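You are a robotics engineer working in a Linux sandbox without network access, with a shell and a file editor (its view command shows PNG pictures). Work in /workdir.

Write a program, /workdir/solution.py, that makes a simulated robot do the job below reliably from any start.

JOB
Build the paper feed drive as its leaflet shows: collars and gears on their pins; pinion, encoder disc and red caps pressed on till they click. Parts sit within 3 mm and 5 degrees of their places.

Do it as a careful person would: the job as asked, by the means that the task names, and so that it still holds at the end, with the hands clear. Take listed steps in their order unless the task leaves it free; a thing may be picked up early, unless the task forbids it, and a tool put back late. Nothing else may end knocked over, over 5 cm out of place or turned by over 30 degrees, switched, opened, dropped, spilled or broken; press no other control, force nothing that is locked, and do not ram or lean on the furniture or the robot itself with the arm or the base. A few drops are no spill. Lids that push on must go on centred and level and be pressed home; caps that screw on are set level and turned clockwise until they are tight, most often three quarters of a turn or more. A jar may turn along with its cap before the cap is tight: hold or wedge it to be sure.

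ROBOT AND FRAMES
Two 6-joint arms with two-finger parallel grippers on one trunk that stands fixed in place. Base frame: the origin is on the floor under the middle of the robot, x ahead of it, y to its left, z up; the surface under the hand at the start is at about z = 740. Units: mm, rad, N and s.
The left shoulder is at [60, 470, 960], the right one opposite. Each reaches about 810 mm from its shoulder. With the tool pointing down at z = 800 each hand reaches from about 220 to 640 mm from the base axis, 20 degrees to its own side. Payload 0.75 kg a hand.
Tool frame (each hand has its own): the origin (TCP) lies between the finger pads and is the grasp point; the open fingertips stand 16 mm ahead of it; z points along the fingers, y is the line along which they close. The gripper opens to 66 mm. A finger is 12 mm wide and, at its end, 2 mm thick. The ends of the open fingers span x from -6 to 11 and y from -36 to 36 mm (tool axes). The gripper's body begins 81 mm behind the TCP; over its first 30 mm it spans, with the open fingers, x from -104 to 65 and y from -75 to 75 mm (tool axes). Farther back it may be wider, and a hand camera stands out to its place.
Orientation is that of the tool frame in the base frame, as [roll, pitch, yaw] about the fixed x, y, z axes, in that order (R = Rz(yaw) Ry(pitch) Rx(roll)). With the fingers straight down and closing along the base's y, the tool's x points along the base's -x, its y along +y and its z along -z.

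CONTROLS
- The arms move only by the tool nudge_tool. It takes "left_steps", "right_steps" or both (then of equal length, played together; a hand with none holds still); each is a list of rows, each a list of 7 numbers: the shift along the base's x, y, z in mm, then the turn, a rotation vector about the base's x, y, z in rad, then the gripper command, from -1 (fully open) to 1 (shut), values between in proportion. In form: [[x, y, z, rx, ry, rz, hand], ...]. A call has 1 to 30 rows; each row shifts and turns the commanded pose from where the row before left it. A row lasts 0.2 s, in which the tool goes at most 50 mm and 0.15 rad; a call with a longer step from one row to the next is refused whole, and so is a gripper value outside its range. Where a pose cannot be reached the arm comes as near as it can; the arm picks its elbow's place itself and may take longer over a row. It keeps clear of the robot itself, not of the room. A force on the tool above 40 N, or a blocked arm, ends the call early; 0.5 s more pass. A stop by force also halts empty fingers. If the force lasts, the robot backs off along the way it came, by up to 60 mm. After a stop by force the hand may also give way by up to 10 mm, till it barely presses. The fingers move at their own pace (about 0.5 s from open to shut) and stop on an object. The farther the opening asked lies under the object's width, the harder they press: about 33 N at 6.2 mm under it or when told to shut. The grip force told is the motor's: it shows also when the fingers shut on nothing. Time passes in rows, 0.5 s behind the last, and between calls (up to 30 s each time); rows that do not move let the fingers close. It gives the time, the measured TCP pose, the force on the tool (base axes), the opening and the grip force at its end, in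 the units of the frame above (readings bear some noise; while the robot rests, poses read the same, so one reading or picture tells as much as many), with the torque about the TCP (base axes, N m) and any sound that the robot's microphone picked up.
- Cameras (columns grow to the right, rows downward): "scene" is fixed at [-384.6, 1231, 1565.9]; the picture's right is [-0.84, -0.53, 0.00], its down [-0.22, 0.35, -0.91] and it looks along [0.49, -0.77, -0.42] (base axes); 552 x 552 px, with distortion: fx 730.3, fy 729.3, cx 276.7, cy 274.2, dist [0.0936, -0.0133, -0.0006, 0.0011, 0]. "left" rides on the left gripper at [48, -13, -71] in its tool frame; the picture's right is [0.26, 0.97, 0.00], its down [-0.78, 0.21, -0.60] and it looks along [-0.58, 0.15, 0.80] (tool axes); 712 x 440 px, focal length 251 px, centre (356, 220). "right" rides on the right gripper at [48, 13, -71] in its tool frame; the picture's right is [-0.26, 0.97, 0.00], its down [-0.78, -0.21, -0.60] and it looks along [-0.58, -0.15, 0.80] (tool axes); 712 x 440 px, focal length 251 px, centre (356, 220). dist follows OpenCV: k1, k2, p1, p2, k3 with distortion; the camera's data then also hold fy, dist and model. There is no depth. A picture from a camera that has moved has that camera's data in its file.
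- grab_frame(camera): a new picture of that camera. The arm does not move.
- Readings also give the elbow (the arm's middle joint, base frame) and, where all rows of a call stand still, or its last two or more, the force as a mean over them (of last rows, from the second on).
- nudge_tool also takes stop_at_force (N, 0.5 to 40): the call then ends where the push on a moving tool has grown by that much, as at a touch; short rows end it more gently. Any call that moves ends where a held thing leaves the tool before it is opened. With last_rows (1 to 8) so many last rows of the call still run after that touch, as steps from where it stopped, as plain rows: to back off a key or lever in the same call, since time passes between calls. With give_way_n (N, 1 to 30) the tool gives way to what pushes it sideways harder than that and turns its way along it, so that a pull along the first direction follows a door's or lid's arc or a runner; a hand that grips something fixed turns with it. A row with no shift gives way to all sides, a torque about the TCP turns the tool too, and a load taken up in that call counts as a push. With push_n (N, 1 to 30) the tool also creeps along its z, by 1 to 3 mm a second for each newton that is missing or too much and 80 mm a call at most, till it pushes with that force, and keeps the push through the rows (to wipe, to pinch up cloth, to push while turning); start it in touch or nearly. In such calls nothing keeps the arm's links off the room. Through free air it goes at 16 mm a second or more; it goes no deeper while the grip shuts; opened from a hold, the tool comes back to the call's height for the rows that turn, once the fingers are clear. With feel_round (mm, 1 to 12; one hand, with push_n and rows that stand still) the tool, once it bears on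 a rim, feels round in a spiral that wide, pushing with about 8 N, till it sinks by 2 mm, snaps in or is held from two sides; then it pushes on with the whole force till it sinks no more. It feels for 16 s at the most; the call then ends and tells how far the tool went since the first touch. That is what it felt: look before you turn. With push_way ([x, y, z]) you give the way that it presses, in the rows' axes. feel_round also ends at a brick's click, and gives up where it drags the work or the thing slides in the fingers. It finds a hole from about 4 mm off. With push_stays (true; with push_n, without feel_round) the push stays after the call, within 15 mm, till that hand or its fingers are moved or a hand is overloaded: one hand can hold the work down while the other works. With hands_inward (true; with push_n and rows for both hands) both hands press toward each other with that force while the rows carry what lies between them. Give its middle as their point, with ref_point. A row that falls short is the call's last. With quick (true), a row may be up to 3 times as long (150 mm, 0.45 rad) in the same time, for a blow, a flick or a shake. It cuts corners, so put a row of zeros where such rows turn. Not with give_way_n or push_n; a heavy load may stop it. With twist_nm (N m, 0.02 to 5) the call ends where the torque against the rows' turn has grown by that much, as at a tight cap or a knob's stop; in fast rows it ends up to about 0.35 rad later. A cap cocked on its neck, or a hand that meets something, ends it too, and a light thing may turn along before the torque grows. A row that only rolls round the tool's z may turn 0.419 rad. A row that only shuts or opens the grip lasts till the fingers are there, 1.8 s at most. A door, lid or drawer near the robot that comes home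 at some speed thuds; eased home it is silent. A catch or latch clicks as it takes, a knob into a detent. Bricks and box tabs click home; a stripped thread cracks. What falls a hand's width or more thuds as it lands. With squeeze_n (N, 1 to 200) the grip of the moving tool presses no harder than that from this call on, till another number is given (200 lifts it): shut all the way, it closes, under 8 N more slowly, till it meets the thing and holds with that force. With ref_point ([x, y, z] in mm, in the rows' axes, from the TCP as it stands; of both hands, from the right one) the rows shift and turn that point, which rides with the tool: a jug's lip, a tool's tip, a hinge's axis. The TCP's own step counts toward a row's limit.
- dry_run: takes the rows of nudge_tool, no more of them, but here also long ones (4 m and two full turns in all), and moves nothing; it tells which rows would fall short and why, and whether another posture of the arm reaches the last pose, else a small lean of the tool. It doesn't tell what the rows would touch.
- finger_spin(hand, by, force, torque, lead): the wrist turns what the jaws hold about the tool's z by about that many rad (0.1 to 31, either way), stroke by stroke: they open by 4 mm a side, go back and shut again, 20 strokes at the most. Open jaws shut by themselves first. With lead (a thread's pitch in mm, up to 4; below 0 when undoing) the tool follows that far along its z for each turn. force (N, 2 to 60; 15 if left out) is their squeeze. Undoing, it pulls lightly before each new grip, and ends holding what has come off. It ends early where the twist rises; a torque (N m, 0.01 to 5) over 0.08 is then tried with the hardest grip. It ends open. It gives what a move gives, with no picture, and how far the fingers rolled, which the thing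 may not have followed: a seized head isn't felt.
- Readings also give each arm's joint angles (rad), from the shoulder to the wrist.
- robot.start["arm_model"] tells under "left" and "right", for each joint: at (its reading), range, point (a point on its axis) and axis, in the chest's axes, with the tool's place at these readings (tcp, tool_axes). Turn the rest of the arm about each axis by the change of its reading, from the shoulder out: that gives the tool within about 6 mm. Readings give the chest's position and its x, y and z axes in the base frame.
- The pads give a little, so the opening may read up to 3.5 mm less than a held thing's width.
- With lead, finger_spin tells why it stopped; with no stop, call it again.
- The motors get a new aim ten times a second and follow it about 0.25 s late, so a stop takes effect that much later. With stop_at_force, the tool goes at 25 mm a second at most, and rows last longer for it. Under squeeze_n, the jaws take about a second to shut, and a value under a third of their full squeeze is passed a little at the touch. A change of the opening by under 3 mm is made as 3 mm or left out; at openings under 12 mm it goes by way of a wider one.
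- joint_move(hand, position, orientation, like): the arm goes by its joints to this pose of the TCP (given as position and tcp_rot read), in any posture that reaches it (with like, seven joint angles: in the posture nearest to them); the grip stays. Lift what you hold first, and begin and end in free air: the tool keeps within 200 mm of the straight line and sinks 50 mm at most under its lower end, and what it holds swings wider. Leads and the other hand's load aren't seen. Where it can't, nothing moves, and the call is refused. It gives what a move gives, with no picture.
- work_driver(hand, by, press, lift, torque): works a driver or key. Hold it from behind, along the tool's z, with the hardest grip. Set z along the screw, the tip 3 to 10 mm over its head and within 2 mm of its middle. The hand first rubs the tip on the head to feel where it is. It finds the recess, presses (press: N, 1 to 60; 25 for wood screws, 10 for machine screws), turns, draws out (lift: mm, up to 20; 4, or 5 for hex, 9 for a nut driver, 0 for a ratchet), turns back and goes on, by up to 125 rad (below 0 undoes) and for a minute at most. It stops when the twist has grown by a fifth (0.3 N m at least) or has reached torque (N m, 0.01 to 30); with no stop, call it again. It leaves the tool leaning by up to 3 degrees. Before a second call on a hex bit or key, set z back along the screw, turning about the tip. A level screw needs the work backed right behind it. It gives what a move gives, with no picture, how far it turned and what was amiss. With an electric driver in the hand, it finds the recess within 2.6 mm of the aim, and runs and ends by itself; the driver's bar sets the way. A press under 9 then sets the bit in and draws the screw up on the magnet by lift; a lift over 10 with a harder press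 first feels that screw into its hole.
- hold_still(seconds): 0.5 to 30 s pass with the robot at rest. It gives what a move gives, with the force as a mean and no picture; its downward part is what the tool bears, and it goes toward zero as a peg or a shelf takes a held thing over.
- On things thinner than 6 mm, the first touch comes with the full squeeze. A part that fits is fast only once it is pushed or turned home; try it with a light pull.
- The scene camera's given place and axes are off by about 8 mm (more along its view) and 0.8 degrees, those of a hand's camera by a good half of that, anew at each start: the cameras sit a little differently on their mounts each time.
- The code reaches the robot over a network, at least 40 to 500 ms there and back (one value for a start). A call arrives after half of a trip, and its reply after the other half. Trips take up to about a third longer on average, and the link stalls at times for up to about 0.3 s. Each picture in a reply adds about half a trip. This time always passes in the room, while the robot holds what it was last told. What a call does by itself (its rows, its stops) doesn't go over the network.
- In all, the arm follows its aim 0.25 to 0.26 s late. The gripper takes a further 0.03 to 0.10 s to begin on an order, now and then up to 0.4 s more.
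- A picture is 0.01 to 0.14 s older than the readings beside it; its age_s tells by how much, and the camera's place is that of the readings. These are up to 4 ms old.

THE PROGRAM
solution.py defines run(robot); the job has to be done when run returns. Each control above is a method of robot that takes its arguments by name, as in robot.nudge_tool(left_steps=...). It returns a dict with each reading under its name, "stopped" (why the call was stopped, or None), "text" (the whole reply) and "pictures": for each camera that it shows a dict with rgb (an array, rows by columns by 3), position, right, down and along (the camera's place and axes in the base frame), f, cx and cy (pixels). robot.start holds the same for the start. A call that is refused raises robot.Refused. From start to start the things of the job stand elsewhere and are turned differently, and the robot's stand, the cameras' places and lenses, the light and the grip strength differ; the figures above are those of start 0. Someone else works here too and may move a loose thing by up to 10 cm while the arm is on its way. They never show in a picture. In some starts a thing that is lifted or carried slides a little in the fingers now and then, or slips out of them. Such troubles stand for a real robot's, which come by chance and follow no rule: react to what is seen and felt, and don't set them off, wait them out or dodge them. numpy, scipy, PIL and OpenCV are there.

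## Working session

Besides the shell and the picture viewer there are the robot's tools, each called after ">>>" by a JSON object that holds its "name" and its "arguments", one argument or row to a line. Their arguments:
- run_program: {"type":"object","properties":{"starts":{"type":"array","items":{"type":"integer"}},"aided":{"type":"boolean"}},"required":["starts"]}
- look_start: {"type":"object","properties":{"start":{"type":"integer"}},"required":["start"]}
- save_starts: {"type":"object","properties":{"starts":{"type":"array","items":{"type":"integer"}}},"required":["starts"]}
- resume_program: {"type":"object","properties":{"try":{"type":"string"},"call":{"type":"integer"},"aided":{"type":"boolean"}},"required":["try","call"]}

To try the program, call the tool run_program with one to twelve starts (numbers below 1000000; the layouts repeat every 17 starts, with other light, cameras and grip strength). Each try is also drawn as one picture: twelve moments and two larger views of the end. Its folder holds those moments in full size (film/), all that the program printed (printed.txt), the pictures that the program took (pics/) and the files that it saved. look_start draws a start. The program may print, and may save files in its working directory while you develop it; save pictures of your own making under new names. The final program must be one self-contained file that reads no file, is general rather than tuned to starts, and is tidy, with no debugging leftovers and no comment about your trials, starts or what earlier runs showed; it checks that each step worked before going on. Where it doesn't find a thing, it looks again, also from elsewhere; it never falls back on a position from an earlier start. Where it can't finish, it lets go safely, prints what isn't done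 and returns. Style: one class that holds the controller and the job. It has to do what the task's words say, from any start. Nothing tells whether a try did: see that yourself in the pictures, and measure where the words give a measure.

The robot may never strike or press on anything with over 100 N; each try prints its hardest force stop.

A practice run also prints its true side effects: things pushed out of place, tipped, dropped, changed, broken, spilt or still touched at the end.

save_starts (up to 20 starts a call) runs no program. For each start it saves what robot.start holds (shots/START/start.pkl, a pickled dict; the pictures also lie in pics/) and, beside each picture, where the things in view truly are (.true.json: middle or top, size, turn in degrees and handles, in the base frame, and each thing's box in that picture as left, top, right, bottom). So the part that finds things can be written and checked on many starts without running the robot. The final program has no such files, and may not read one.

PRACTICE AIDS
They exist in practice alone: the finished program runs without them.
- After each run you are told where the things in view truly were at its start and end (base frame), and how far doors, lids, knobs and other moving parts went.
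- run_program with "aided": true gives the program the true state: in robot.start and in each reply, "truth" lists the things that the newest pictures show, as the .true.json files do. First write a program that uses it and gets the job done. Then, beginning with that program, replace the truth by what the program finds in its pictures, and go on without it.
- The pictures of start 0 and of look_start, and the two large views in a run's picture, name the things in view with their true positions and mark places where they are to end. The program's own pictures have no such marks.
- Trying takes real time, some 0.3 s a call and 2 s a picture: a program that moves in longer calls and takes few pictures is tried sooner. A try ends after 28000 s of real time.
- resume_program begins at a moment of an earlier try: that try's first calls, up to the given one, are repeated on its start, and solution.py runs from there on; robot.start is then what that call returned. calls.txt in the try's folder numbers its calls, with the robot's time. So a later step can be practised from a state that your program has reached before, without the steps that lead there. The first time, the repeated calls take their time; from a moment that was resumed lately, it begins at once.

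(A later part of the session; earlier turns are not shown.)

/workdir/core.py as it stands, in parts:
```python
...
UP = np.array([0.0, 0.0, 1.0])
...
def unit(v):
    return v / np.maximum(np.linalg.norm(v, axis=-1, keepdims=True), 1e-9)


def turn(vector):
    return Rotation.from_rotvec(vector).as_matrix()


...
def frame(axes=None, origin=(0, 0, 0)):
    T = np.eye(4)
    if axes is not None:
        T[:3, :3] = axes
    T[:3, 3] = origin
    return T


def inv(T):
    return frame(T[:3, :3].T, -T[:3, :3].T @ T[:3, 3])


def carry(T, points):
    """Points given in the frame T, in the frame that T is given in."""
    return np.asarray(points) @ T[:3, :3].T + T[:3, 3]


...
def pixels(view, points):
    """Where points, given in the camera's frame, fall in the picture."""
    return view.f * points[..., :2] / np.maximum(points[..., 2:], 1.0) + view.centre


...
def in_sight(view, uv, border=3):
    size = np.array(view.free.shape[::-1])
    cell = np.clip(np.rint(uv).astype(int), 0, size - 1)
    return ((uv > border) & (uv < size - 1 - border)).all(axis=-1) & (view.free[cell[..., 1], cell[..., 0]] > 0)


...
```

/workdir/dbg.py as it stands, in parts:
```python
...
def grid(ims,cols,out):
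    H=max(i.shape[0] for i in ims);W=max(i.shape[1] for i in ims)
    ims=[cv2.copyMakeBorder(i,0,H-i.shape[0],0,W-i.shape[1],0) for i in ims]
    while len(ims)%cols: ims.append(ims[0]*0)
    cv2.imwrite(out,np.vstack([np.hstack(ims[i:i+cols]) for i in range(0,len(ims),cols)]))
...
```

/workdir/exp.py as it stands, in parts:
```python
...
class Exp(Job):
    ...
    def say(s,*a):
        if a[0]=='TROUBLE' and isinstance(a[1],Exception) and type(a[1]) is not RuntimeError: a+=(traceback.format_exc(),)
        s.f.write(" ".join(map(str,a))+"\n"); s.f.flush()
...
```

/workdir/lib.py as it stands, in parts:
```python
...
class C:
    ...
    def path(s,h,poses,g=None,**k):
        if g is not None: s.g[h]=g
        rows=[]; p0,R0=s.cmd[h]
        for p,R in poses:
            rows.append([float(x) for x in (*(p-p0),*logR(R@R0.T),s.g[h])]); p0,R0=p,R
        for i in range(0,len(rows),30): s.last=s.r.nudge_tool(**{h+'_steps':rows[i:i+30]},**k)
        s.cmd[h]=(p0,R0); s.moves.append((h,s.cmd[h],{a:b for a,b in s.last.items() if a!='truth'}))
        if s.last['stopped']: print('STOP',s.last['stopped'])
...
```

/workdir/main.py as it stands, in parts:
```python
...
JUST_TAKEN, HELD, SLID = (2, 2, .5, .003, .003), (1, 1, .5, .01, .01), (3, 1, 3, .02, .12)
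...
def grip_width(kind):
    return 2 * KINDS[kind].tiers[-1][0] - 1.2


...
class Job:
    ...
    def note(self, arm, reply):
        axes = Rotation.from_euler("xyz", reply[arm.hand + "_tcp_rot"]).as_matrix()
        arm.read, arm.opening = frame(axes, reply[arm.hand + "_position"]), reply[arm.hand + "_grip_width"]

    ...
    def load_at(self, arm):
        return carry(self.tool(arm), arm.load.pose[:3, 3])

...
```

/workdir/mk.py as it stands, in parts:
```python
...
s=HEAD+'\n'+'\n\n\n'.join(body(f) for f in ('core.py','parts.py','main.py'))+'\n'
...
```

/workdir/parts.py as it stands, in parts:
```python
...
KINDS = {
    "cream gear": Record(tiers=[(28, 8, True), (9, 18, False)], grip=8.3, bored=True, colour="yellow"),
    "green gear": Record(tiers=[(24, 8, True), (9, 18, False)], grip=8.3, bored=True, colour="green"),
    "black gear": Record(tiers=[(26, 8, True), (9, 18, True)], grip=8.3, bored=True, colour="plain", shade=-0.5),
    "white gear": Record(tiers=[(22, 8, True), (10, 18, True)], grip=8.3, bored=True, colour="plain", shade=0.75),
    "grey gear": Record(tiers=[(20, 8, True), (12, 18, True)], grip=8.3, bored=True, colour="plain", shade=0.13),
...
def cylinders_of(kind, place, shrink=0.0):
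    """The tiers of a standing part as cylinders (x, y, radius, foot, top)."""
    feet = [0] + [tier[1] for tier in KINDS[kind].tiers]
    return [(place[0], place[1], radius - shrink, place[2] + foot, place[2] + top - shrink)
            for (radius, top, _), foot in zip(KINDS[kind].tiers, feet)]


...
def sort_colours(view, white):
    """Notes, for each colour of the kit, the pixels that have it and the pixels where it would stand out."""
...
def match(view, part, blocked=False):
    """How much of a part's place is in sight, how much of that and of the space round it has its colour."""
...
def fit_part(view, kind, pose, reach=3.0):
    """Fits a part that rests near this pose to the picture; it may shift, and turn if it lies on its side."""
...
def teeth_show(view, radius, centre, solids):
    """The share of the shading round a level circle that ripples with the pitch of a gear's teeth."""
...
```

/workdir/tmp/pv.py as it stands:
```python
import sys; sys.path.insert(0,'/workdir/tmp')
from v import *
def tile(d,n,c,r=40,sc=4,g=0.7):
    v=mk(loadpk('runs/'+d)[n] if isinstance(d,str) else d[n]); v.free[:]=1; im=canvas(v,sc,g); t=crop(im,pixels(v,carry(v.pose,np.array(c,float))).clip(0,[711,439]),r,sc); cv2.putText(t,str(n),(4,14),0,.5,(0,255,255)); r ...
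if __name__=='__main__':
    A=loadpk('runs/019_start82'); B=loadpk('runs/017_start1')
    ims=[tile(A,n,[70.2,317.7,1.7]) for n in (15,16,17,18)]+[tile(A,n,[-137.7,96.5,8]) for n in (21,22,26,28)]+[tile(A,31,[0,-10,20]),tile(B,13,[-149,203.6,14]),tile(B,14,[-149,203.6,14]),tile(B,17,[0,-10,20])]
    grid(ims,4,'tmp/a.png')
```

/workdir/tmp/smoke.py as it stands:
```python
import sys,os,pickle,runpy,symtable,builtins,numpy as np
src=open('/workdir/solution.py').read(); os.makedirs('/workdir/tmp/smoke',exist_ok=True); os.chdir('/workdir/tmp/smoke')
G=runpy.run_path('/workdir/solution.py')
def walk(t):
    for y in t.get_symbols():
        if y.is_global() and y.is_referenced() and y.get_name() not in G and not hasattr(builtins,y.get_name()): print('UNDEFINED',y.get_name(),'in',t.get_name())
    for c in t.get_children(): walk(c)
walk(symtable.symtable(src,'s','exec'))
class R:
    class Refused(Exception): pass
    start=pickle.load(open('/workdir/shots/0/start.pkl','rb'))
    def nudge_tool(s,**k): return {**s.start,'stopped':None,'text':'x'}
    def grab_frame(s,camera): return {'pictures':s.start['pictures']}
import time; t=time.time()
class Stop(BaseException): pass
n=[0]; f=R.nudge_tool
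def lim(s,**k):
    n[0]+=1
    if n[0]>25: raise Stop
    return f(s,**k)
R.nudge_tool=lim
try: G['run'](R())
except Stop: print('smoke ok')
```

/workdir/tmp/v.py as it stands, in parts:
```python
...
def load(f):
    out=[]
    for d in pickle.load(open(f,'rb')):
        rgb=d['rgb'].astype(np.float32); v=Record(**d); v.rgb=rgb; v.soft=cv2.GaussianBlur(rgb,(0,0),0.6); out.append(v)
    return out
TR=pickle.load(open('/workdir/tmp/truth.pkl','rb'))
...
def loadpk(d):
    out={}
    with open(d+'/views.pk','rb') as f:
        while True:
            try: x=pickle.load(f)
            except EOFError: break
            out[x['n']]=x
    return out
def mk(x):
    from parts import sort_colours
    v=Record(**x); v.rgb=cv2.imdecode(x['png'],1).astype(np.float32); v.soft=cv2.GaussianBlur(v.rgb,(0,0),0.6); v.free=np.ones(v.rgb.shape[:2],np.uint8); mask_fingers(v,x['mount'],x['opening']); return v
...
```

View /workdir/tmp/a.png

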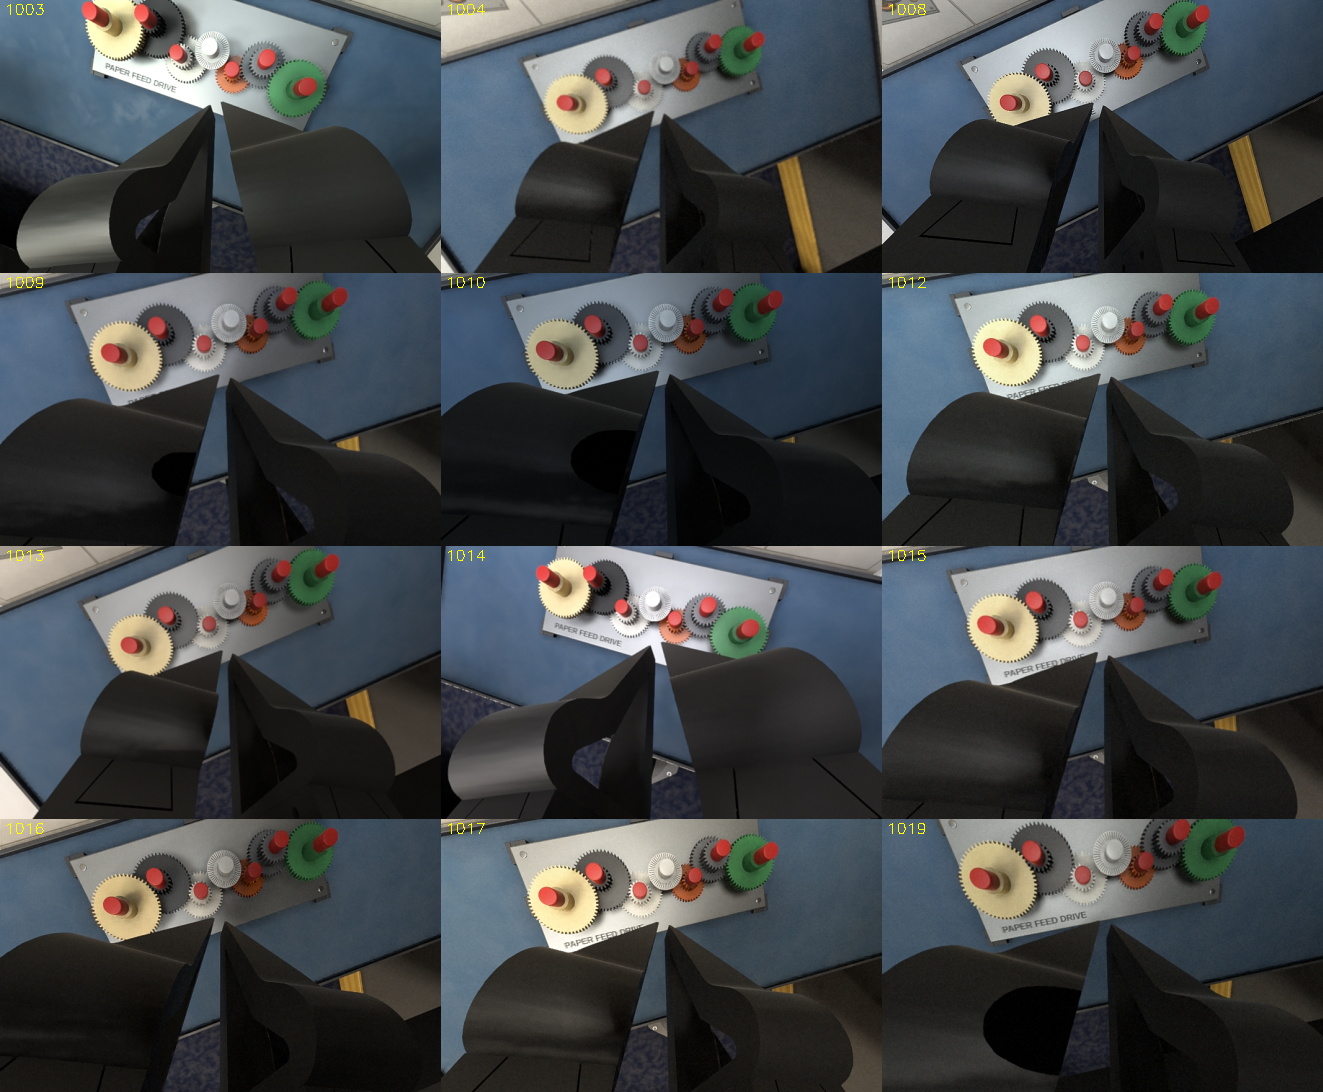

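```bash
cd /workdir && cat > tmp/x4.py <<'E'
class X(Exp):
    def __init__(s,robot):
        super().__init__(robot)
        s.rng=np.random.default_rng(int(abs(robot.start['pictures']['left']['rgb'].astype(int).sum()))%100000)
        s.drops=set(s.rng.choice(18,3,replace=False).tolist()); s.armed=False; s.say('DROPS',s.drops)
        inner=s.robot.nudge_tool
        def nudge(**k):
            (key,rows),=k.items()
            if s.armed and len(rows)>=8 and s.busy.load is not None:
                s.armed=False; i=int(s.rng.integers(3,len(rows)-2)); w=1-(grip_width(s.busy.load.kind)+9)/33
                rest=rows[i+2:]; rows=[list(r) for r in rows[:i+2]]
                for r in rows[i:]: r[6]=w
                r=inner(**{key:rows+[[0,0,0,0,0,0,w]]}); r=inner(**{key:[[0,0,0,0,0,0,1.0]]}); s.note(s.busy,r)
                for x in rest[::-1]:
                    a=s.busy.aim; s.busy.aim=frame(turn(x[3:6]).T@a[:3,:3],a[:3,3]-x[:3])
                s.say('DROPPED',s.busy.load.kind,'at',s.load_at(s.busy),'row',i,'of',len(rows)+len(rest))
                return r
            return inner(**k)
        s.robot.nudge_tool=nudge
    def thread(s,arm,pin,seat):
        if len(s.fitted) in s.drops: s.drops.discard(len(s.fitted)); s.armed=True
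        super().thread(arm,pin,seat)
_run=run
def run(robot): _run(robot,X)
E
python3 mk.py dev tmp/x4.py && python3 tmp/smoke.py
```

```text
UNDEFINED lean in top
UNDEFINED pitch in top
t=0 the plate was not found
smoke ok
```

>>> {"name": "run_program", "arguments": {
  "starts": [1005,1006,1007,1011,1018,1025,1026,1030],
  "aided": true
}}

```text
start 1005: the program ran to its end; ended at 917 s after 420 calls; force stops 0; side effects: none; picture: runs/029_start1005/film.png
truly, at the start (base frame, mm): white gear middle [555.0, -173.0, 755.0], turned -167.0 degrees; black gear middle [461.0, -186.0, 755.0], turned 49.0 degrees; short collar middle [493.0, 86.0, 750.0], turned -31.0 degrees; cream gear middle [591.0, 209.0, 755.0], turned 134.0 degrees; tall collar middle [492.0, 231.0, 755.0], turned 52.0 degrees; orange gear middle [468.0, -265.0, 755.0], turned 66.0 degrees; grey gear middle [542.0, 291.0, 755.0], turned 127.0 degrees; short collar middle [454.0, 49.0, 750.0], turned -63.0 degrees; green gear middle [607.0, -238.0, 755.0], turned -90.0 degrees; tall collar middle [438.0, 140.0, 755.0], turned 85.0 degrees; motor pinion middle [420.0, 14.0, 755.0], turned -164.0 degrees; encoder disc middle [430.0, 254.0, 753.0], turned 141.0 degrees; retaining cap middle [430.0, -28.0, 752.0], turned 22.0 degrees; retaining cap middle [497.0, 135.0, 752.0], turned -113.0 degrees; retaining cap middle [423.0, 98.0, 752.0], turned 154.0 degrees; retaining cap middle [487.0, 41.0, 752.0], turned 81.0 degrees
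truly, at the end (base frame, mm): white gear middle [530.0, 24.0, 765.0], turned 47.0 degrees; black gear middle [461.0, -186.0, 755.0], turned 49.0 degrees; short collar middle [493.0, 86.0, 750.0], turned -31.0 degrees; cream gear middle [591.0, 209.0, 755.0], turned 134.0 degrees; tall collar middle [492.0, 231.0, 755.0], turned 52.0 degrees; orange gear middle [563.0, -3.0, 765.0], turned 104.0 degrees; grey gear middle [542.0, 291.0, 755.0], turned 127.0 degrees; short collar middle [453.0, 115.0, 750.0], turned -50.0 degrees; green gear middle [607.0, -238.0, 755.0], turned -90.0 degrees; tall collar middle [438.0, 140.0, 755.0], turned 85.0 degrees; motor pinion middle [574.0, 20.0, 765.0], turned 144.0 degrees; encoder disc middle [430.0, 254.0, 753.0], turned 141.0 degrees; retaining cap middle [430.0, -28.0, 752.0], turned 22.0 degrees; retaining cap middle [497.0, 135.0, 752.0], turned -113.0 degrees; retaining cap middle [423.0, 98.0, 752.0], turned 154.0 degrees; retaining cap middle [487.0, 41.0, 752.0], turned 81.0 degrees
t=299 the white gear slipped out of the fingers
t=308 the white gear does not sit on its pin
t=375 the white gear does not sit on its pin
t=431 no way was found to take the white gear to its pin
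t=491 no way was found to take the white gear to its pin
t=562 no way was found to take the white gear to its pin
t=636 no way was found to take the white gear to its pin
t=706 no way was found to take the white gear to its pin
t=777 no way was found to take the white gear to its pin
t=850 no way was found to take the white gear to its pin
t=911 no way was found to take the white gear to its pin
t=917 not done: the white gear is not on the white pin
t=917 not done: the short collar is not on the black pin
t=917 not done: the short collar is not on the grey pin
t=917 not done: the tall collar is not on the green pin
t=917 not done: the tall collar is not on the cream pin
t=917 not done: the grey gear is not on the grey pin
t=917 not done: the black gear is not on the black pin
t=917 not done: the green gear is not on the green pin
t=917 not done: the cream gear is not on the cream pin
t=917 not done: the retaining cap is not on the orange pin
t=917 not done: the retaining cap is not on the white pin
t=917 not done: the retaining cap is not on the black pin
t=917 not done: the retaining cap is not on the grey pin
t=917 not done: the retaining cap is not on the green pin
t=917 not done: the retaining cap is not on the cream pin
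t=917 not done: the encoder disc is not on the motor pin
END 917.3 2

start 1006: the program ran to its end; ended at 1039 s after 534 calls; force stops 0; side effects: none; picture: runs/029_start1006/film.png
truly, at the start (base frame, mm): white gear middle [607.0, -105.0, 755.0], turned -90.0 degrees; black gear middle [520.0, -110.0, 755.0], turned -90.0 degrees; short collar middle [504.0, 361.0, 750.0], turned 16.0 degrees; cream gear middle [600.0, 260.0, 755.0], turned -90.0 degrees; tall collar middle [440.0, 315.0, 755.0], turned -161.0 degrees; orange gear middle [435.0, -123.0, 755.0], turned 33.0 degrees; grey gear middle [467.0, 241.0, 755.0], turned 79.0 degrees; short collar middle [499.0, 295.0, 750.0], turned 44.0 degrees; green gear middle [591.0, -185.0, 755.0], turned -63.0 degrees; tall collar middle [428.0, 357.0, 755.0], turned 12.0 degrees; motor pinion middle [641.0, 322.0, 755.0], turned 9.0 degrees; encoder disc middle [435.0, 130.0, 753.0], turned 3.0 degrees; retaining cap middle [530.0, 312.0, 752.0], turned 65.0 degrees; retaining cap middle [421.0, 279.0, 752.0], turned -179.0 degrees; retaining cap middle [429.0, 44.0, 752.0], turned 41.0 degrees; retaining cap middle [478.0, -227.0, 752.0], turned -156.0 degrees
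truly, at the end (base frame, mm): white gear middle [562.0, 98.0, 765.0], turned -72.0 degrees; black gear middle [580.0, 129.0, 774.0], turned -56.0 degrees; cream gear middle [567.0, 164.0, 783.0], turned -100.0 degrees; tall collar middle [565.0, -12.0, 765.0], turned 148.0 degrees; orange gear middle [564.0, 46.0, 765.0], turned 65.0 degrees; grey gear middle [578.0, 21.0, 774.0], turned 42.0 degrees; green gear middle [565.0, -12.0, 783.0], turned -27.0 degrees; tall collar middle [567.0, 164.0, 765.0], turned -25.0 degrees; motor pinion middle [574.0, 70.0, 765.0], turned -30.0 degrees; encoder disc middle [435.0, 130.0, 753.0], turned 4.0 degrees; retaining cap middle [562.0, 98.0, 781.0], turned 29.0 degrees; retaining cap middle [580.0, 129.0, 790.0], turned 157.0 degrees; retaining cap middle [563.0, 46.0, 781.0], turned 35.0 degrees; retaining cap middle [565.0, -13.0, 799.0], turned -49.0 degrees; retaining cap middle [542.0, -37.0, 762.0], turned -98.0 degrees; retaining cap middle [577.0, 22.0, 790.0], turned -60.0 degrees
t=234 the white gear slipped out of the fingers
t=244 the white gear does not sit on its pin
t=669 the retaining cap slipped out of the fingers
t=951 the retaining cap slipped out of the fingers
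t=964 no way was found to take the retaining cap to its pin
t=970 no way was found to take the retaining cap to its pin
t=981 no way was found to take the retaining cap to its pin
t=990 no way was found to take the retaining cap to its pin
t=996 no way was found to take the retaining cap to its pin
t=1008 no way was found to take the retaining cap to its pin
t=1013 no way was found to take the retaining cap to its pin
t=1019 no way was found to take the retaining cap to its pin
t=1031 no way was found to take the retaining cap to its pin
t=1039 not done: the retaining cap is not on the cream pin
t=1039 not done: the encoder disc is not on the motor pin
END 1038.9 16

start 1007: the program ran to its end; ended at 1532 s after 736 calls; force stops 0; side effects: none; picture: runs/029_start1007/film.png
truly, at the start (base frame, mm): white gear middle [481.0, -139.0, 755.0], turned -176.0 degrees; black gear middle [520.0, -210.0, 755.0], turned -90.0 degrees; short collar middle [506.0, 196.0, 750.0], turned 33.0 degrees; cream gear middle [600.0, 160.0, 755.0], turned -90.0 degrees; tall collar middle [551.0, 250.0, 755.0], turned 180.0 degrees; orange gear middle [515.0, -284.0, 755.0], turned 64.0 degrees; grey gear middle [601.0, 249.0, 755.0], turned 178.0 degrees; short collar middle [426.0, 66.0, 750.0], turned 73.0 degrees; green gear middle [607.0, -288.0, 755.0], turned -90.0 degrees; tall collar middle [581.0, 209.0, 755.0], turned 174.0 degrees; motor pinion middle [469.0, 41.0, 755.0], turned 93.0 degrees; encoder disc middle [460.0, 107.0, 753.0], turned 170.0 degrees; retaining cap middle [543.0, 190.0, 752.0], turned -98.0 degrees; retaining cap middle [421.0, -209.0, 752.0], turned -171.0 degrees; retaining cap middle [445.0, 236.0, 752.0],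 turned -171.0 degrees; retaining cap middle [444.0, -54.0, 752.0], turned 88.0 degrees
truly, at the end (base frame, mm): white gear middle [562.0, -3.0, 765.0], turned -145.0 degrees; black gear middle [580.0, 29.0, 774.0], turned -93.0 degrees; cream gear middle [567.0, 64.0, 783.0], turned -113.0 degrees; tall collar middle [565.0, -113.0, 765.0], turned 136.0 degrees; orange gear middle [563.0, -54.0, 765.0], turned 111.0 degrees; grey gear middle [578.0, -79.0, 774.0], turned -172.0 degrees; green gear middle [565.0, -113.0, 783.0], turned -73.0 degrees; tall collar middle [567.0, 64.0, 765.0], turned 148.0 degrees; encoder disc middle [574.0, -30.0, 781.0], turned 137.0 degrees; retaining cap middle [579.0, 29.0, 790.0], turned -127.0 degrees; retaining cap middle [577.0, -79.0, 790.0], turned -146.0 degrees; retaining cap middle [567.0, 64.0, 799.0], turned 47.0 degrees; retaining cap middle [563.0, -54.0, 781.0], turned 96.0 degrees; retaining cap middle [561.0, -3.0, 781.0], turned -84.0 degrees; retaining cap middle [565.0, -113.0, 799.0], turned -29.0 degrees; waste ink beaker middle [720.0, -465.0, 778.0], turned -90.0 degrees
t=888 the retaining cap slipped out of the fingers
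t=956 the retaining cap slipped out of the fingers
t=1177 the retaining cap slipped out of the fingers
t=1187 the retaining cap does not sit on its pin
t=1323 the retaining cap would not go onto its pin
END 1531.9 18

start 1011: the program ran to its end; ended at 667 s after 344 calls; force stops 0; side effects: none; picture: runs/029_start1011/film.png
truly, at the start (base frame, mm): white gear middle [557.0, -155.0, 755.0], turned -90.0 degrees; black gear middle [479.0, -205.0, 755.0], turned -62.0 degrees; short collar middle [508.0, 311.0, 750.0], turned -62.0 degrees; cream gear middle [550.0, 210.0, 755.0], turned -90.0 degrees; tall collar middle [431.0, 64.0, 755.0], turned 54.0 degrees; orange gear middle [427.0, 15.0, 755.0], turned 127.0 degrees; grey gear middle [562.0, 285.0, 755.0], turned -90.0 degrees; short collar middle [372.0, 150.0, 750.0], turned -44.0 degrees; green gear middle [557.0, -238.0, 755.0], turned -90.0 degrees; tall collar middle [454.0, 265.0, 755.0], turned -96.0 degrees; motor pinion middle [385.0, 99.0, 755.0], turned 25.0 degrees; encoder disc middle [433.0, 163.0, 753.0], turned -100.0 degrees; retaining cap middle [379.0, 292.0, 752.0], turned -35.0 degrees; retaining cap middle [621.0, 257.0, 746.0], turned -7.0 degrees; retaining cap middle [391.0, -244.0, 752.0], turned -3.0 degrees; retaining cap middle [372.0, 234.0, 752.0], turned -56.0 degrees
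truly, at the end (base frame, mm): white gear middle [519.0, 86.0, 777.0], turned 47.0 degrees; black gear middle [479.0, -205.0, 755.0], turned -62.0 degrees; short collar middle [508.0, 311.0, 750.0], turned -62.0 degrees; cream gear middle [550.0, 210.0, 755.0], turned -90.0 degrees; tall collar middle [431.0, 64.0, 755.0], turned 54.0 degrees; orange gear middle [514.0, -5.0, 765.0], turned 120.0 degrees; grey gear middle [562.0, 285.0, 755.0], turned -90.0 degrees; short collar middle [372.0, 150.0, 750.0], turned -44.0 degrees; green gear middle [557.0, -238.0, 755.0], turned -90.0 degrees; tall collar middle [454.0, 265.0, 755.0], turned -96.0 degrees; motor pinion middle [525.0, 20.0, 765.0], turned -36.0 degrees; encoder disc middle [433.0, 163.0, 753.0], turned -100.0 degrees; retaining cap middle [379.0, 292.0, 752.0], turned -35.0 degrees; retaining cap middle [621.0, 257.0, 746.0], turned -7.0 degrees; retaining cap middle [391.0, -244.0, 752.0], turned -3.0 degrees; retaining cap middle [372.0, 234.0, 752.0], turned -56.0 degrees
t=167 the white gear slipped out of the fingers
t=176 the white gear does not sit on its pin
t=232 the white gear does not sit on its pin
t=290 no way was found to take the white gear to its pin
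t=340 no way was found to take the white gear to its pin
t=398 no way was found to take the white gear to its pin
t=456 no way was found to take the white gear to its pin
t=505 no way was found to take the white gear to its pin
t=554 no way was found to take the white gear to its pin
t=612 no way was found to take the white gear to its pin
t=662 no way was found to take the white gear to its pin
t=667 not done: the white gear is not on the white pin
t=667 not done: the short collar is not on the black pin
t=667 not done: the short collar is not on the grey pin
t=667 not done: the tall collar is not on the green pin
t=667 not done: the tall collar is not on the cream pin
t=667 not done: the grey gear is not on the grey pin
t=667 not done: the black gear is not on the black pin
t=667 not done: the green gear is not on the green pin
t=667 not done: the cream gear is not on the cream pin
t=667 not done: the retaining cap is not on the orange pin
t=667 not done: the retaining cap is not on the white pin
t=667 not done: the retaining cap is not on the black pin
t=667 not done: the retaining cap is not on the grey pin
t=667 not done: the retaining cap is not on the green pin
t=667 not done: the retaining cap is not on the cream pin
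t=667 not done: the encoder disc is not on the motor pin
END 667.4 2

start 1018: the program ran to its end; ended at 874 s after 463 calls; force stops 0; side effects: none; picture: runs/029_start1018/film.png
truly, at the start (base frame, mm): white gear middle [442.0, -147.0, 755.0], turned 171.0 degrees; black gear middle [313.0, -223.0, 755.0], turned 76.0 degrees; short collar middle [384.0, 253.0, 750.0], turned 157.0 degrees; cream gear middle [450.0, 210.0, 755.0], turned -90.0 degrees; tall collar middle [348.0, 318.0, 755.0], turned 135.0 degrees; orange gear middle [377.0, -245.0, 755.0], turned -90.0 degrees; grey gear middle [462.0, 285.0, 755.0], turned -90.0 degrees; short collar middle [278.0, 84.0, 750.0], turned 113.0 degrees; green gear middle [471.0, -261.0, 755.0], turned -81.0 degrees; tall collar middle [338.0, 28.0, 755.0], turned 95.0 degrees; motor pinion middle [285.0, 115.0, 755.0], turned 5.0 degrees; encoder disc middle [294.0, 276.0, 753.0], turned 60.0 degrees; retaining cap middle [417.0, 305.0, 752.0], turned 79.0 degrees; retaining cap middle [353.0, 187.0, 752.0], turned 38.0 degrees; retaining cap middle [297.0, -61.0, 752.0], turned -47.0 degrees; retaining cap middle [277.0, -4.0, 752.0], turned -51.0 degrees
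truly, at the end (base frame, mm): white gear middle [413.0, 47.0, 765.0], turned -166.0 degrees; black gear middle [359.0, -54.0, 762.0], turned 144.0 degrees; short collar middle [431.0, 78.0, 760.0], turned 175.0 degrees; cream gear middle [450.0, 210.0, 755.0], turned -90.0 degrees; tall collar middle [416.0, -63.0, 765.0], turned 25.0 degrees; orange gear middle [414.0, -4.0, 765.0], turned -50.0 degrees; grey gear middle [429.0, -29.0, 774.0], turned -140.0 degrees; green gear middle [471.0, -261.0, 755.0], turned -81.0 degrees; tall collar middle [418.0, 114.0, 765.0], turned 124.0 degrees; motor pinion middle [425.0, 20.0, 765.0], turned 85.0 degrees; encoder disc middle [294.0, 276.0, 753.0], turned 60.0 degrees; retaining cap middle [417.0, 305.0, 752.0], turned 79.0 degrees; retaining cap middle [353.0, 187.0, 752.0], turned 38.0 degrees; retaining cap middle [297.0, -61.0, 752.0], turned -47.0 degrees; retaining cap middle [277.0, -4.0, 752.0], turned -51.0 degrees; retaining cap middle [278.0, -124.0, 752.0], turned 103.0 degrees
t=410 the black gear slipped out of the fingers
t=451 no way was found to take the black gear to its pin
t=509 no way was found to take the black gear to its pin
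t=559 no way was found to take the black gear to its pin
t=607 no way was found to take the black gear to its pin
t=666 no way was found to take the black gear to its pin
t=714 no way was found to take the black gear to its pin
t=761 no way was found to take the black gear to its pin
t=818 no way was found to take the black gear to its pin
t=869 no way was found to take the black gear to its pin
t=874 not done: the black gear is not on the black pin
t=874 not done: the green gear is not on the green pin
t=874 not done: the cream gear is not on the cream pin
t=874 not done: the retaining cap is not on the orange pin
t=874 not done: the retaining cap is not on the white pin
t=874 not done: the retaining cap is not on the black pin
t=874 not done: the retaining cap is not on the grey pin
t=874 not done: the retaining cap is not on the green pin
t=874 not done: the retaining cap is not on the cream pin
t=874 not done: the encoder disc is not on the motor pin
END 874.3 8

start 1025: the program ran to its end; ended at 954 s after 535 calls; force stops 0; side effects: none; picture: runs/029_start1025/film.png
truly, at the start (base frame, mm): white gear middle [489.0, -219.0, 755.0], turned 125.0 degrees; black gear middle [420.0, -210.0, 755.0], turned -90.0 degrees; short collar middle [501.0, 294.0, 744.0], turned 14.0 degrees; cream gear middle [500.0, 160.0, 755.0], turned -90.0 degrees; tall collar middle [460.0, 228.0, 755.0], turned -102.0 degrees; orange gear middle [475.0, -289.0, 755.0], turned 50.0 degrees; grey gear middle [512.0, 235.0, 755.0], turned -90.0 degrees; short collar middle [329.0, 187.0, 750.0], turned 118.0 degrees; green gear middle [339.0, -259.0, 755.0], turned 86.0 degrees; tall collar middle [324.0, -35.0, 755.0], turned -1.0 degrees;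 motor pinion middle [377.0, 258.0, 755.0], turned 35.0 degrees; encoder disc middle [361.0, 117.0, 753.0], turned -113.0 degrees; retaining cap middle [439.0, 287.0, 746.0], turned -25.0 degrees; retaining cap middle [328.0, 51.0, 752.0], turned 86.0 degrees; retaining cap middle [346.0, 220.0, 752.0], turned -121.0 degrees; retaining cap middle [382.0, 185.0, 752.0], turned -29.0 degrees
truly, at the end (base frame, mm): white gear middle [462.0, -2.0, 765.0], turned 159.0 degrees; black gear middle [480.0, 30.0, 774.0], turned -39.0 degrees; cream gear middle [467.0, 65.0, 783.0], turned -107.0 degrees; orange gear middle [463.0, -53.0, 765.0], turned 95.0 degrees; grey gear middle [478.0, -78.0, 774.0], turned -144.0 degrees; green gear middle [465.0, -112.0, 783.0], turned 158.0 degrees; motor pinion middle [474.0, -30.0, 765.0], turned -35.0 degrees; encoder disc middle [474.0, -30.0, 781.0], turned 165.0 degrees; retaining cap middle [467.0, 65.0, 799.0], turned 31.0 degrees; retaining cap middle [465.0, -112.0, 799.0], turned 59.0 degrees; retaining cap middle [461.0, -2.0, 781.0], turned 151.0 degrees; retaining cap middle [463.0, -53.0, 781.0], turned -88.0 degrees; retaining cap middle [480.0, 30.0, 790.0], turned 144.0 degrees; retaining cap middle [477.0, -78.0, 790.0], turned -137.0 degrees; waste ink beaker middle [620.0, -465.0, 778.0], turned -90.0 degrees; spray bottle middle [605.0, 600.0, 875.0], turned -90.0 degrees
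t=135 the orange gear slipped out of the fingers
t=392 the tall collar slipped out of the fingers
t=673 the retaining cap slipped out of the fingers
END 954.5 18

start 1026: the program ran to its end; ended at 1026 s after 488 calls; force stops 0; side effects: none; picture: runs/029_start1026/film.png
truly, at the start (base frame, mm): white gear middle [507.0, -155.0, 755.0], turned -90.0 degrees; black gear middle [360.0, -227.0, 755.0], turned 128.0 degrees; short collar middle [570.0, 339.0, 744.0], turned 97.0 degrees; cream gear middle [500.0, 210.0, 755.0], turned -90.0 degrees; tall collar middle [357.0, 270.0, 755.0], turned -139.0 degrees; orange gear middle [350.0, -137.0, 755.0], turned -3.0 degrees; grey gear middle [472.0, 288.0, 755.0], turned -100.0 degrees; short collar middle [393.0, 156.0, 750.0], turned 27.0 degrees; green gear middle [507.0, -238.0, 755.0], turned -90.0 degrees; tall collar middle [319.0, 175.0, 755.0], turned 60.0 degrees; motor pinion middle [392.0, 111.0, 755.0], turned 169.0 degrees; encoder disc middle [402.0, 200.0, 753.0], turned 53.0 degrees; retaining cap middle [334.0, 11.0, 752.0], turned -17.0 degrees; retaining cap middle [320.0, 270.0, 752.0], turned -30.0 degrees; retaining cap middle [390.0, 28.0, 752.0], turned 111.0 degrees; retaining cap middle [413.0, -125.0, 752.0], turned -29.0 degrees
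truly, at the end (base frame, mm): white gear middle [462.0, 47.0, 765.0], turned -59.0 degrees; black gear middle [480.0, 79.0, 774.0], turned -144.0 degrees; cream gear middle [467.0, 114.0, 783.0], turned -111.0 degrees; tall collar middle [465.0, -63.0, 765.0], turned 112.0 degrees; orange gear middle [463.0, -4.0, 765.0], turned 35.0 degrees; grey gear middle [478.0, -29.0, 774.0], turned -163.0 degrees; green gear middle [465.0, -63.0, 783.0], turned -57.0 degrees; tall collar middle [467.0, 114.0, 765.0], turned -145.0 degrees; encoder disc middle [474.0, 20.0, 781.0], turned 11.0 degrees; retaining cap middle [461.0, 47.0, 781.0], turned 6.0 degrees; retaining cap middle [467.0, 114.0, 799.0], turned 137.0 degrees; retaining cap middle [463.0, -4.0, 781.0], turned 110.0 degrees; retaining cap middle [480.0, 79.0, 790.0], turned 7.0 degrees; retaining cap middle [465.0, -63.0, 799.0], turned -89.0 degrees; retaining cap middle [477.0, -29.0, 790.0], turned 170.0 degrees; waste ink beaker middle [620.0, -415.0, 778.0], turned -90.0 degrees
t=202 the white gear slipped out of the fingers
t=277 the short collar slipped out of the fingers
t=493 the grey gear slipped out of the fingers
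END 1025.6 18

start 1030: the program ran to its end; ended at 1807 s after 977 calls; force stops 0; side effects: none; picture: runs/029_start1030/film.png
truly, at the start (base frame, mm): white gear middle [507.0, -155.0, 755.0], turned -90.0 degrees; black gear middle [384.0, -160.0, 755.0], turned -94.0 degrees; short collar middle [324.0, 313.0, 750.0], turned -151.0 degrees; cream gear middle [389.0, 214.0, 755.0], turned -91.0 degrees; tall collar middle [569.0, 299.0, 749.0], turned -14.0 degrees; orange gear middle [365.0, -262.0, 755.0], turned 74.0 degrees; grey gear middle [512.0, 285.0, 755.0], turned -90.0 degrees; short collar middle [336.0, 54.0, 750.0], turned 42.0 degrees; green gear middle [529.0, -238.0, 755.0], turned -120.0 degrees; tall collar middle [322.0, 151.0, 755.0], turned 40.0 degrees; motor pinion middle [389.0, -87.0, 755.0], turned 42.0 degrees; encoder disc middle [383.0, 25.0, 753.0], turned 78.0 degrees; retaining cap middle [413.0, 277.0, 752.0], turned -104.0 degrees; retaining cap middle [366.0, 147.0, 752.0], turned -91.0 degrees; retaining cap middle [332.0, -33.0, 752.0], turned 93.0 degrees; retaining cap middle [432.0, -247.0, 752.0], turned -11.0 degrees
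truly, at the end (base frame, mm): white gear middle [462.0, 48.0, 765.0], turned -58.0 degrees; black gear middle [481.0, 79.0, 774.0], turned -18.0 degrees; cream gear middle [441.0, 200.0, 755.0], turned 101.0 degrees; tall collar middle [467.0, 114.0, 765.0], turned -29.0 degrees; orange gear middle [463.0, -4.0, 765.0], turned 118.0 degrees; grey gear middle [477.0, -29.0, 774.0], turned -147.0 degrees; green gear middle [465.0, -63.0, 783.0], turned -91.0 degrees; tall collar middle [465.0, -63.0, 765.0], turned -174.0 degrees; motor pinion middle [475.0, 20.0, 765.0], turned 32.0 degrees; encoder disc middle [383.0, 25.0, 753.0], turned 78.0 degrees; retaining cap middle [413.0, 277.0, 752.0], turned -104.0 degrees; retaining cap middle [332.0, -33.0, 752.0], turned 93.0 degrees; retaining cap middle [432.0, -247.0, 752.0], turned -11.0 degrees; retaining cap middle [395.0, -46.0, 752.0], turned 58.0 degrees; waste ink beaker middle [620.0, -415.0, 778.0], turned -90.0 degrees; printer plug middle [650.0, -553.0, 778.0], turned -90.0 degrees
truly, parts that move: stop key slides from 0 (shut) to 1 (open) mm: -0 at the start, -0 to -0 on the way, -0 at the end
t=139 the orange gear slipped out of the fingers
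t=550 the cream gear slipped out of the fingers
t=681 no way was found to take the cream gear to its pin
t=819 no way was found to take the cream gear to its pin
t=961 no way was found to take the cream gear to its pin
t=1101 no way was found to take the cream gear to its pin
t=1239 no way was found to take the cream gear to its pin
t=1383 no way was found to take the cream gear to its pin
t=1521 no way was found to take the cream gear to its pin
t=1657 no way was found to take the cream gear to its pin
t=1798 no way was found to take the cream gear to its pin
t=1807 not done: the cream gear is not on the cream pin
t=1807 not done: the retaining cap is not on the orange pin
t=1807 not done: the retaining cap is not on the white pin
t=1807 not done: the retaining cap is not on the black pin
t=1807 not done: the retaining cap is not on the grey pin
t=1807 not done: the retaining cap is not on the green pin
t=1807 not done: the retaining cap is not on the cream pin
t=1807 not done: the encoder disc is not on the motor pin
END 1807.1 10
```

```bash
cd /workdir; grep -h "DROPPED" runs/029*/out.txt; cat > tmp/s11.py <<'E'
import sys; sys.path.insert(0,'/workdir/tmp')
from pv import *
ims=[]
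for st,kind,near in ((1005,'white gear',None),(1011,'white gear',None),(1018,'black gear',None),(1030,'cream gear',None),(1006,'retaining cap',(-33,-117))):
    D=loadpk(f'runs/029_start{st}'); o=TR[st%17][0]; ns=sorted(D)[-14:]; got=0
    for n in ns[::-1]:
        x=D[n]; T=[t for t in x['truth'] or [] if t['name']==kind and (near is None or np.linalg.norm(np.array(t['centre'][:2])-o[:2]-near)<10)]
        if not T: continue
        c=np.array(T[0]['centre'])-[o[0],o[1],746]; v=mk(x); C=carry(v.pose,c); uv=pixels(v,C)
        if not in_sight(v,uv,40) or C[2]>260: continue
        if not got: print(st,kind,c,T[0]['tilt'],T[0]['foot_top_z'])
        ims.append(tile(D,n,c,r=60,sc=2.2,g=.8)); got+=1
        if got==2: break
grid(ims,5,'tmp/a.png')
E
python3 tmp/s11.py; grep "new cream" runs/029_start1030/out.txt | tail -3;  grep "new retaining" runs/029_start1006/out.txt | tail -3
```

```text
DROPPED white gear at [-14.56  18.22  47.03] row 15 of 18
DROPPED white gear at [-13.56  19.09  59.03] row 12 of 18
DROPPED retaining cap at [-22.26 -34.85  53.79] row 9 of 18
DROPPED retaining cap at [-88.76 -30.98  36.12] row 6 of 18
DROPPED retaining cap at [ -87.6  -202.6    36.44] row 6 of 22
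DROPPED retaining cap at [-8.18 84.61 65.1 ] row 17 of 21
DROPPED white gear at [-13.08  17.78  47.83] row 18 of 22
DROPPED black gear at [-30.79 -40.16  69.26] row 18 of 30
DROPPED orange gear at [  11.46 -187.75   38.52] row 7 of 22
DROPPED tall collar at [-47.22  53.82  45.34] row 25 of 30
DROPPED retaining cap at [-124.14  230.33   36.11] row 5 of 25
DROPPED white gear at [-12.39  16.74  46.22] row 19 of 22
DROPPED short collar at [ 80.15  88.63 136.26] row 15 of 30
DROPPED grey gear at [ -5.91 260.26  34.99] row 4 of 25
DROPPED orange gear at [ -48.86 -156.46   39.58] row 9 of 24
DROPPED cream gear at [-14.97  92.48  71.68] row 10 of 19
1005 white gear [-45.  -6.  19.] 180 [756.0, 774.0]
1011 white gear [-6. 56. 31.] 96 [751.0, 803.0]
1018 black gear [-66. -84.  16.] 17 [743.0, 781.0]
1030 cream gear [-34. 170.   9.] 180 [746.0, 764.0]
    new cream gear [-31.85 180.94   9.04] up False 0.66
    new cream gear [-26.26 177.84   9.01] up False 0.7
    new cream gear [-32.33 180.79   9.02] up False 0.66
    new retaining cap [ -32.17 -118.18   15.74] LYING [ 0.99 -0.12 -0.  ] True 0.96
    new retaining cap [ -35.15 -118.5    15.74] LYING [ 0.99 -0.13  0.  ] False 0.93
    new retaining cap [ -32.76 -118.58   15.74] LYING [ 0.99 -0.14 -0.  ] True 0.94
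```

View /workdir/tmp/a.png

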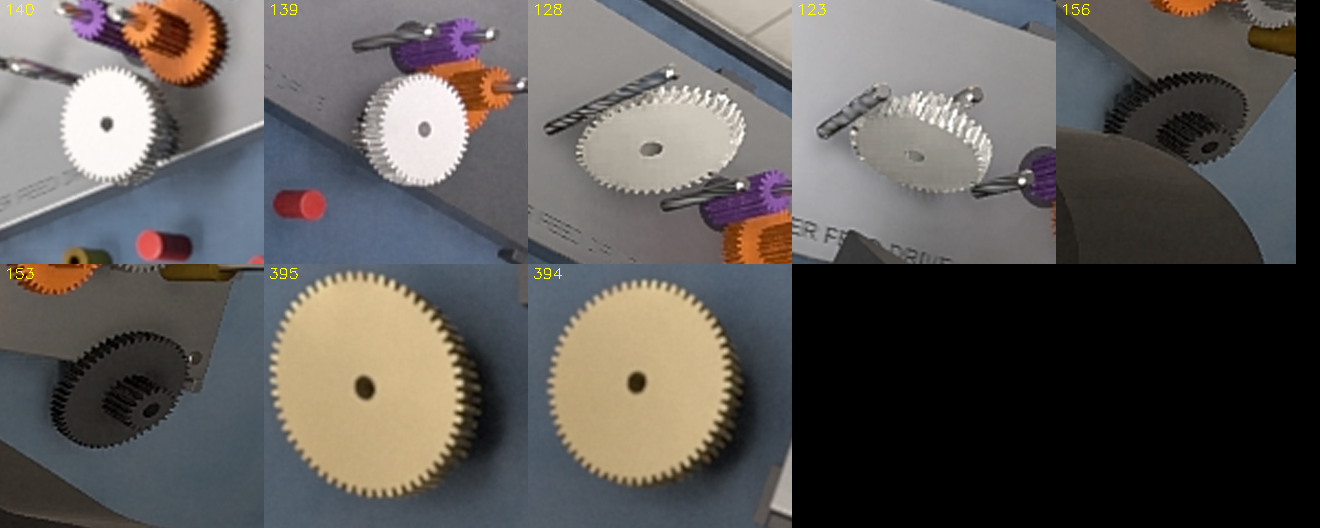

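```bash
cd /workdir && cat > tmp/marg.py <<'E'
import glob,re,sys,numpy as np
from collections import defaultdict
np.set_printoptions(precision=2,suppress=True,linewidth=170)
H=defaultdict(list); N=defaultdict(list); Lk=[]; F=[]
for d in sorted(g for p in sys.argv[1:] for g in glob.glob('runs/'+p+'*')):
    first=True
    for l in open(d+'/out.txt'):
        if l.startswith('PLAN'): kind=' '.join(l.split()[2:4]); k=0
        if l.startswith(('    held','    SLID')):
            k+=1
            if k==1: H[kind].append(float(l.split()[2]))
        if l.startswith('    new ') and ' True ' in l: N[' '.join(l.split()[1:3])].append(float(l.split(' True ')[1].split()[0]))
        if l.startswith('   look#'):
            Lk.append((int(l.split()[2]),float(l.split()[3])))
            if first: F.append(Lk[-1]); first=False
for k in H: print(k,'held',np.percentile(H[k],[0,5,50]),'found',np.percentile(N[k],[0,5,25,50]))
Lk=np.array(Lk); print('look support',np.percentile(Lk[:,1],[0,.1,1,5,50]),'count',np.percentile(Lk[:,0],[0,1,5,50]),'first',np.percentile(np.array(F),[0,10,50],axis=0).T)
E
python3 tmp/marg.py 023 024 027 028 029; python3 mk.py dev && python3 tmp/smoke.py
```

```text
motor pinion held [0.34 0.75 0.88] found [0.74 0.8  0.84 0.89]
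orange gear held [0.61 0.66 0.78] found [0.76 0.78 0.84 0.86]
white gear held [0.61 0.64 0.74] found [0.73 0.74 0.82 0.85]
short collar held [0.64 0.87 0.93] found [0.75 0.83 0.88 0.9 ]
tall collar held [0.79 0.89 0.96] found [0.73 0.83 0.88 0.91]
grey gear held [0.53 0.55 0.67] found [0.73 0.79 0.82 0.84]
black gear held [0.47 0.51 0.65] found [0.73 0.74 0.77 0.81]
green gear held [0.61 0.63 0.74] found [0.72 0.74 0.79 0.82]
cream gear held [0.57 0.64 0.77] found [0.73 0.78 0.83 0.84]
retaining cap held [0.39 0.66 0.85] found [0.85 0.9  0.94 0.96]
encoder disc held [0.5  0.56 0.78] found [0.72 0.73 0.9  0.92]
look support [0.   0.   0.25 0.44 0.63] count [  0.  15.  25. 263.] first [[255.   449.8  515.5 ]
 [  0.52   0.63   0.75]]
UNDEFINED lean in top
UNDEFINED pitch in top
t=0 the plate was not found
smoke ok
```

```bash
cd /workdir && cat > tmp/s12.py <<'E'
import sys; sys.path.insert(0,'/workdir/tmp')
from v import *
R=[]
for d in sorted(glob.glob('runs/028_*')+glob.glob('runs/027_*')+glob.glob('runs/024_*')+glob.glob('runs/023_*'))[int(sys.argv[1])::2]:
    D=loadpk(d); ns=[n for n in sorted(D) if not D[n]['fitted'] and not D[n]['load']]
    if not ns: continue
    known=[(k,p) for k,p,s in D[ns[-1]]['loose'] if k.endswith(('gear','disc'))]
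    for n in ns[:18]:
        x=D[n]; v=None
        for kind,pose in known:
            c=carry(x['pose'],pose[:3,3]+UP*6); ray=inv(x['pose'])[:3,3]-pose[:3,3]
            if c[2]<60 or unit(ray)[2]<0.6: continue
            if v is None: v=mk(x); sort_colours(v,x['white'])
            if match(v,Record(kind=kind,pose=pose)).seen<0.88: continue
            f=fit_part(v,kind,pose); r,top,_=KINDS[kind].tiers[0]; p=f.pose[:3,3]
            t=teeth_show(v,r,p+UP*(top-2.5),cylinders_of(kind,p,-1)[1:]) if kind.endswith('gear') else 0
            R.append((d,n,kind,np.linalg.norm(ray),f.score+.03,f.fit.support,f.match.fill,f.match.spill,f.match.off_shade,t))
pickle.dump(R,open(f'tmp/s12_{sys.argv[1]}.pkl','wb'))
E
(python3 tmp/s12.py 0 & python3 tmp/s12.py 1; wait); cat > tmp/s13.py <<'E'
import pickle,numpy as np
np.set_printoptions(precision=2,suppress=True,linewidth=170)
R=sum((pickle.load(open(f'tmp/s12_{i}.pkl','rb')) for i in (0,1)),[])
for k in sorted({r[2] for r in R}):
    A=np.array([r[3:] for r in R if r[2]==k]); best={}
    for r in R:
        if r[2]==k: best[r[0]]=max(best.get(r[0],0),r[4])
    print(k,len(A),'best per run',np.sort(list(best.values()))[:5])
    for a,b in ((0,230),(230,400)):
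        B=A[(A[:,0]>a)&(A[:,0]<b)]
        print('   ',a,len(B),'score',np.percentile(B[:,1],[2,10,50]),'sup',np.percentile(B[:,2],[2,10,50]),'fill',np.percentile(B[:,3],[2,50]),'spill',np.percentile(B[:,4],[50,98]),'shade',np.percentile(B[:,5],[50,98]),'teeth',np.percentile(B[:,6],[2,10,50]))
E
python3 tmp/s13.py
```

```text
black gear 285 best per run [0.76 0.78 0.79 0.79 0.79]
    0 60 score [0.67 0.71 0.76] sup [0.42 0.52 0.6 ] fill [0.89 0.95] spill [0.   0.01] shade [0.19 0.38] teeth [0.24 0.49 0.65]
    230 156 score [0.69 0.73 0.79] sup [0.49 0.55 0.63] fill [0.8  0.88] spill [0.   0.01] shade [0.   0.32] teeth [0.03 0.19 0.69]
cream gear 172 best per run [0.81 0.81 0.82 0.82 0.82]
    0 32 score [0.73 0.75 0.79] sup [0.48 0.5  0.58] fill [0.9  0.94] spill [0. 0.] shade [0. 0.] teeth [0.59 0.74 0.93]
    230 96 score [0.55 0.77 0.83] sup [0.53 0.6  0.69] fill [0.37 0.94] spill [0.   0.01] shade [0. 0.] teeth [0.28 0.47 0.77]
encoder disc 295 best per run [0.82 0.89 0.89 0.91 0.92]
    0 101 score [0.76 0.82 0.91] sup [0.48 0.62 0.77] fill [0.96 0.99] spill [0. 0.] shade [0. 0.] teeth [0. 0. 0.]
    230 150 score [0.75 0.88 0.92] sup [0.69 0.75 0.81] fill [0.89 0.97] spill [0.   0.09] shade [0. 0.] teeth [0. 0. 0.]
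green gear 198 best per run [0.81 0.81 0.81 0.81 0.82]
    0 31 score [0.77 0.78 0.82] sup [0.51 0.53 0.61] fill [0.93 0.97] spill [0. 0.] shade [0. 0.] teeth [0.76 0.85 0.91]
    230 135 score [0.73 0.77 0.82] sup [0.54 0.57 0.65] fill [0.8  0.93] spill [0. 0.] shade [0. 0.] teeth [0.11 0.39 0.79]
grey gear 127 best per run [0.74 0.75 0.78 0.78 0.79]
    0 18 score [0.72 0.73 0.76] sup [0.43 0.45 0.52] fill [0.91 0.96] spill [0. 0.] shade [0. 0.] teeth [0.65 0.7  0.91]
    230 75 score [0.75 0.78 0.82] sup [0.53 0.59 0.69] fill [0.72 0.91] spill [0.   0.06] shade [0. 0.] teeth [0.37 0.55 0.75]
orange gear 251 best per run [0.83 0.84 0.85 0.85 0.85]
    0 56 score [0.77 0.81 0.85] sup [0.54 0.62 0.7 ] fill [0.91 0.94] spill [0.   0.03] shade [0. 0.] teeth [0.65 0.79 0.89]
    230 149 score [0.75 0.79 0.84] sup [0.54 0.6  0.71] fill [0.86 0.93] spill [0.   0.02] shade [0. 0.] teeth [0.03 0.27 0.72]
white gear 246 best per run [0.81 0.81 0.81 0.82 0.82]
    0 19 score [0.71 0.79 0.84] sup [0.54 0.57 0.7 ] fill [0.95 0.99] spill [0.02 0.16] shade [0. 0.] teeth [0.81 0.86 0.93]
    230 181 score [0.71 0.76 0.82] sup [0.48 0.53 0.63] fill [0.87 0.98] spill [0.01 0.18] shade [0. 0.] teeth [0.18 0.52 0.75]
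```

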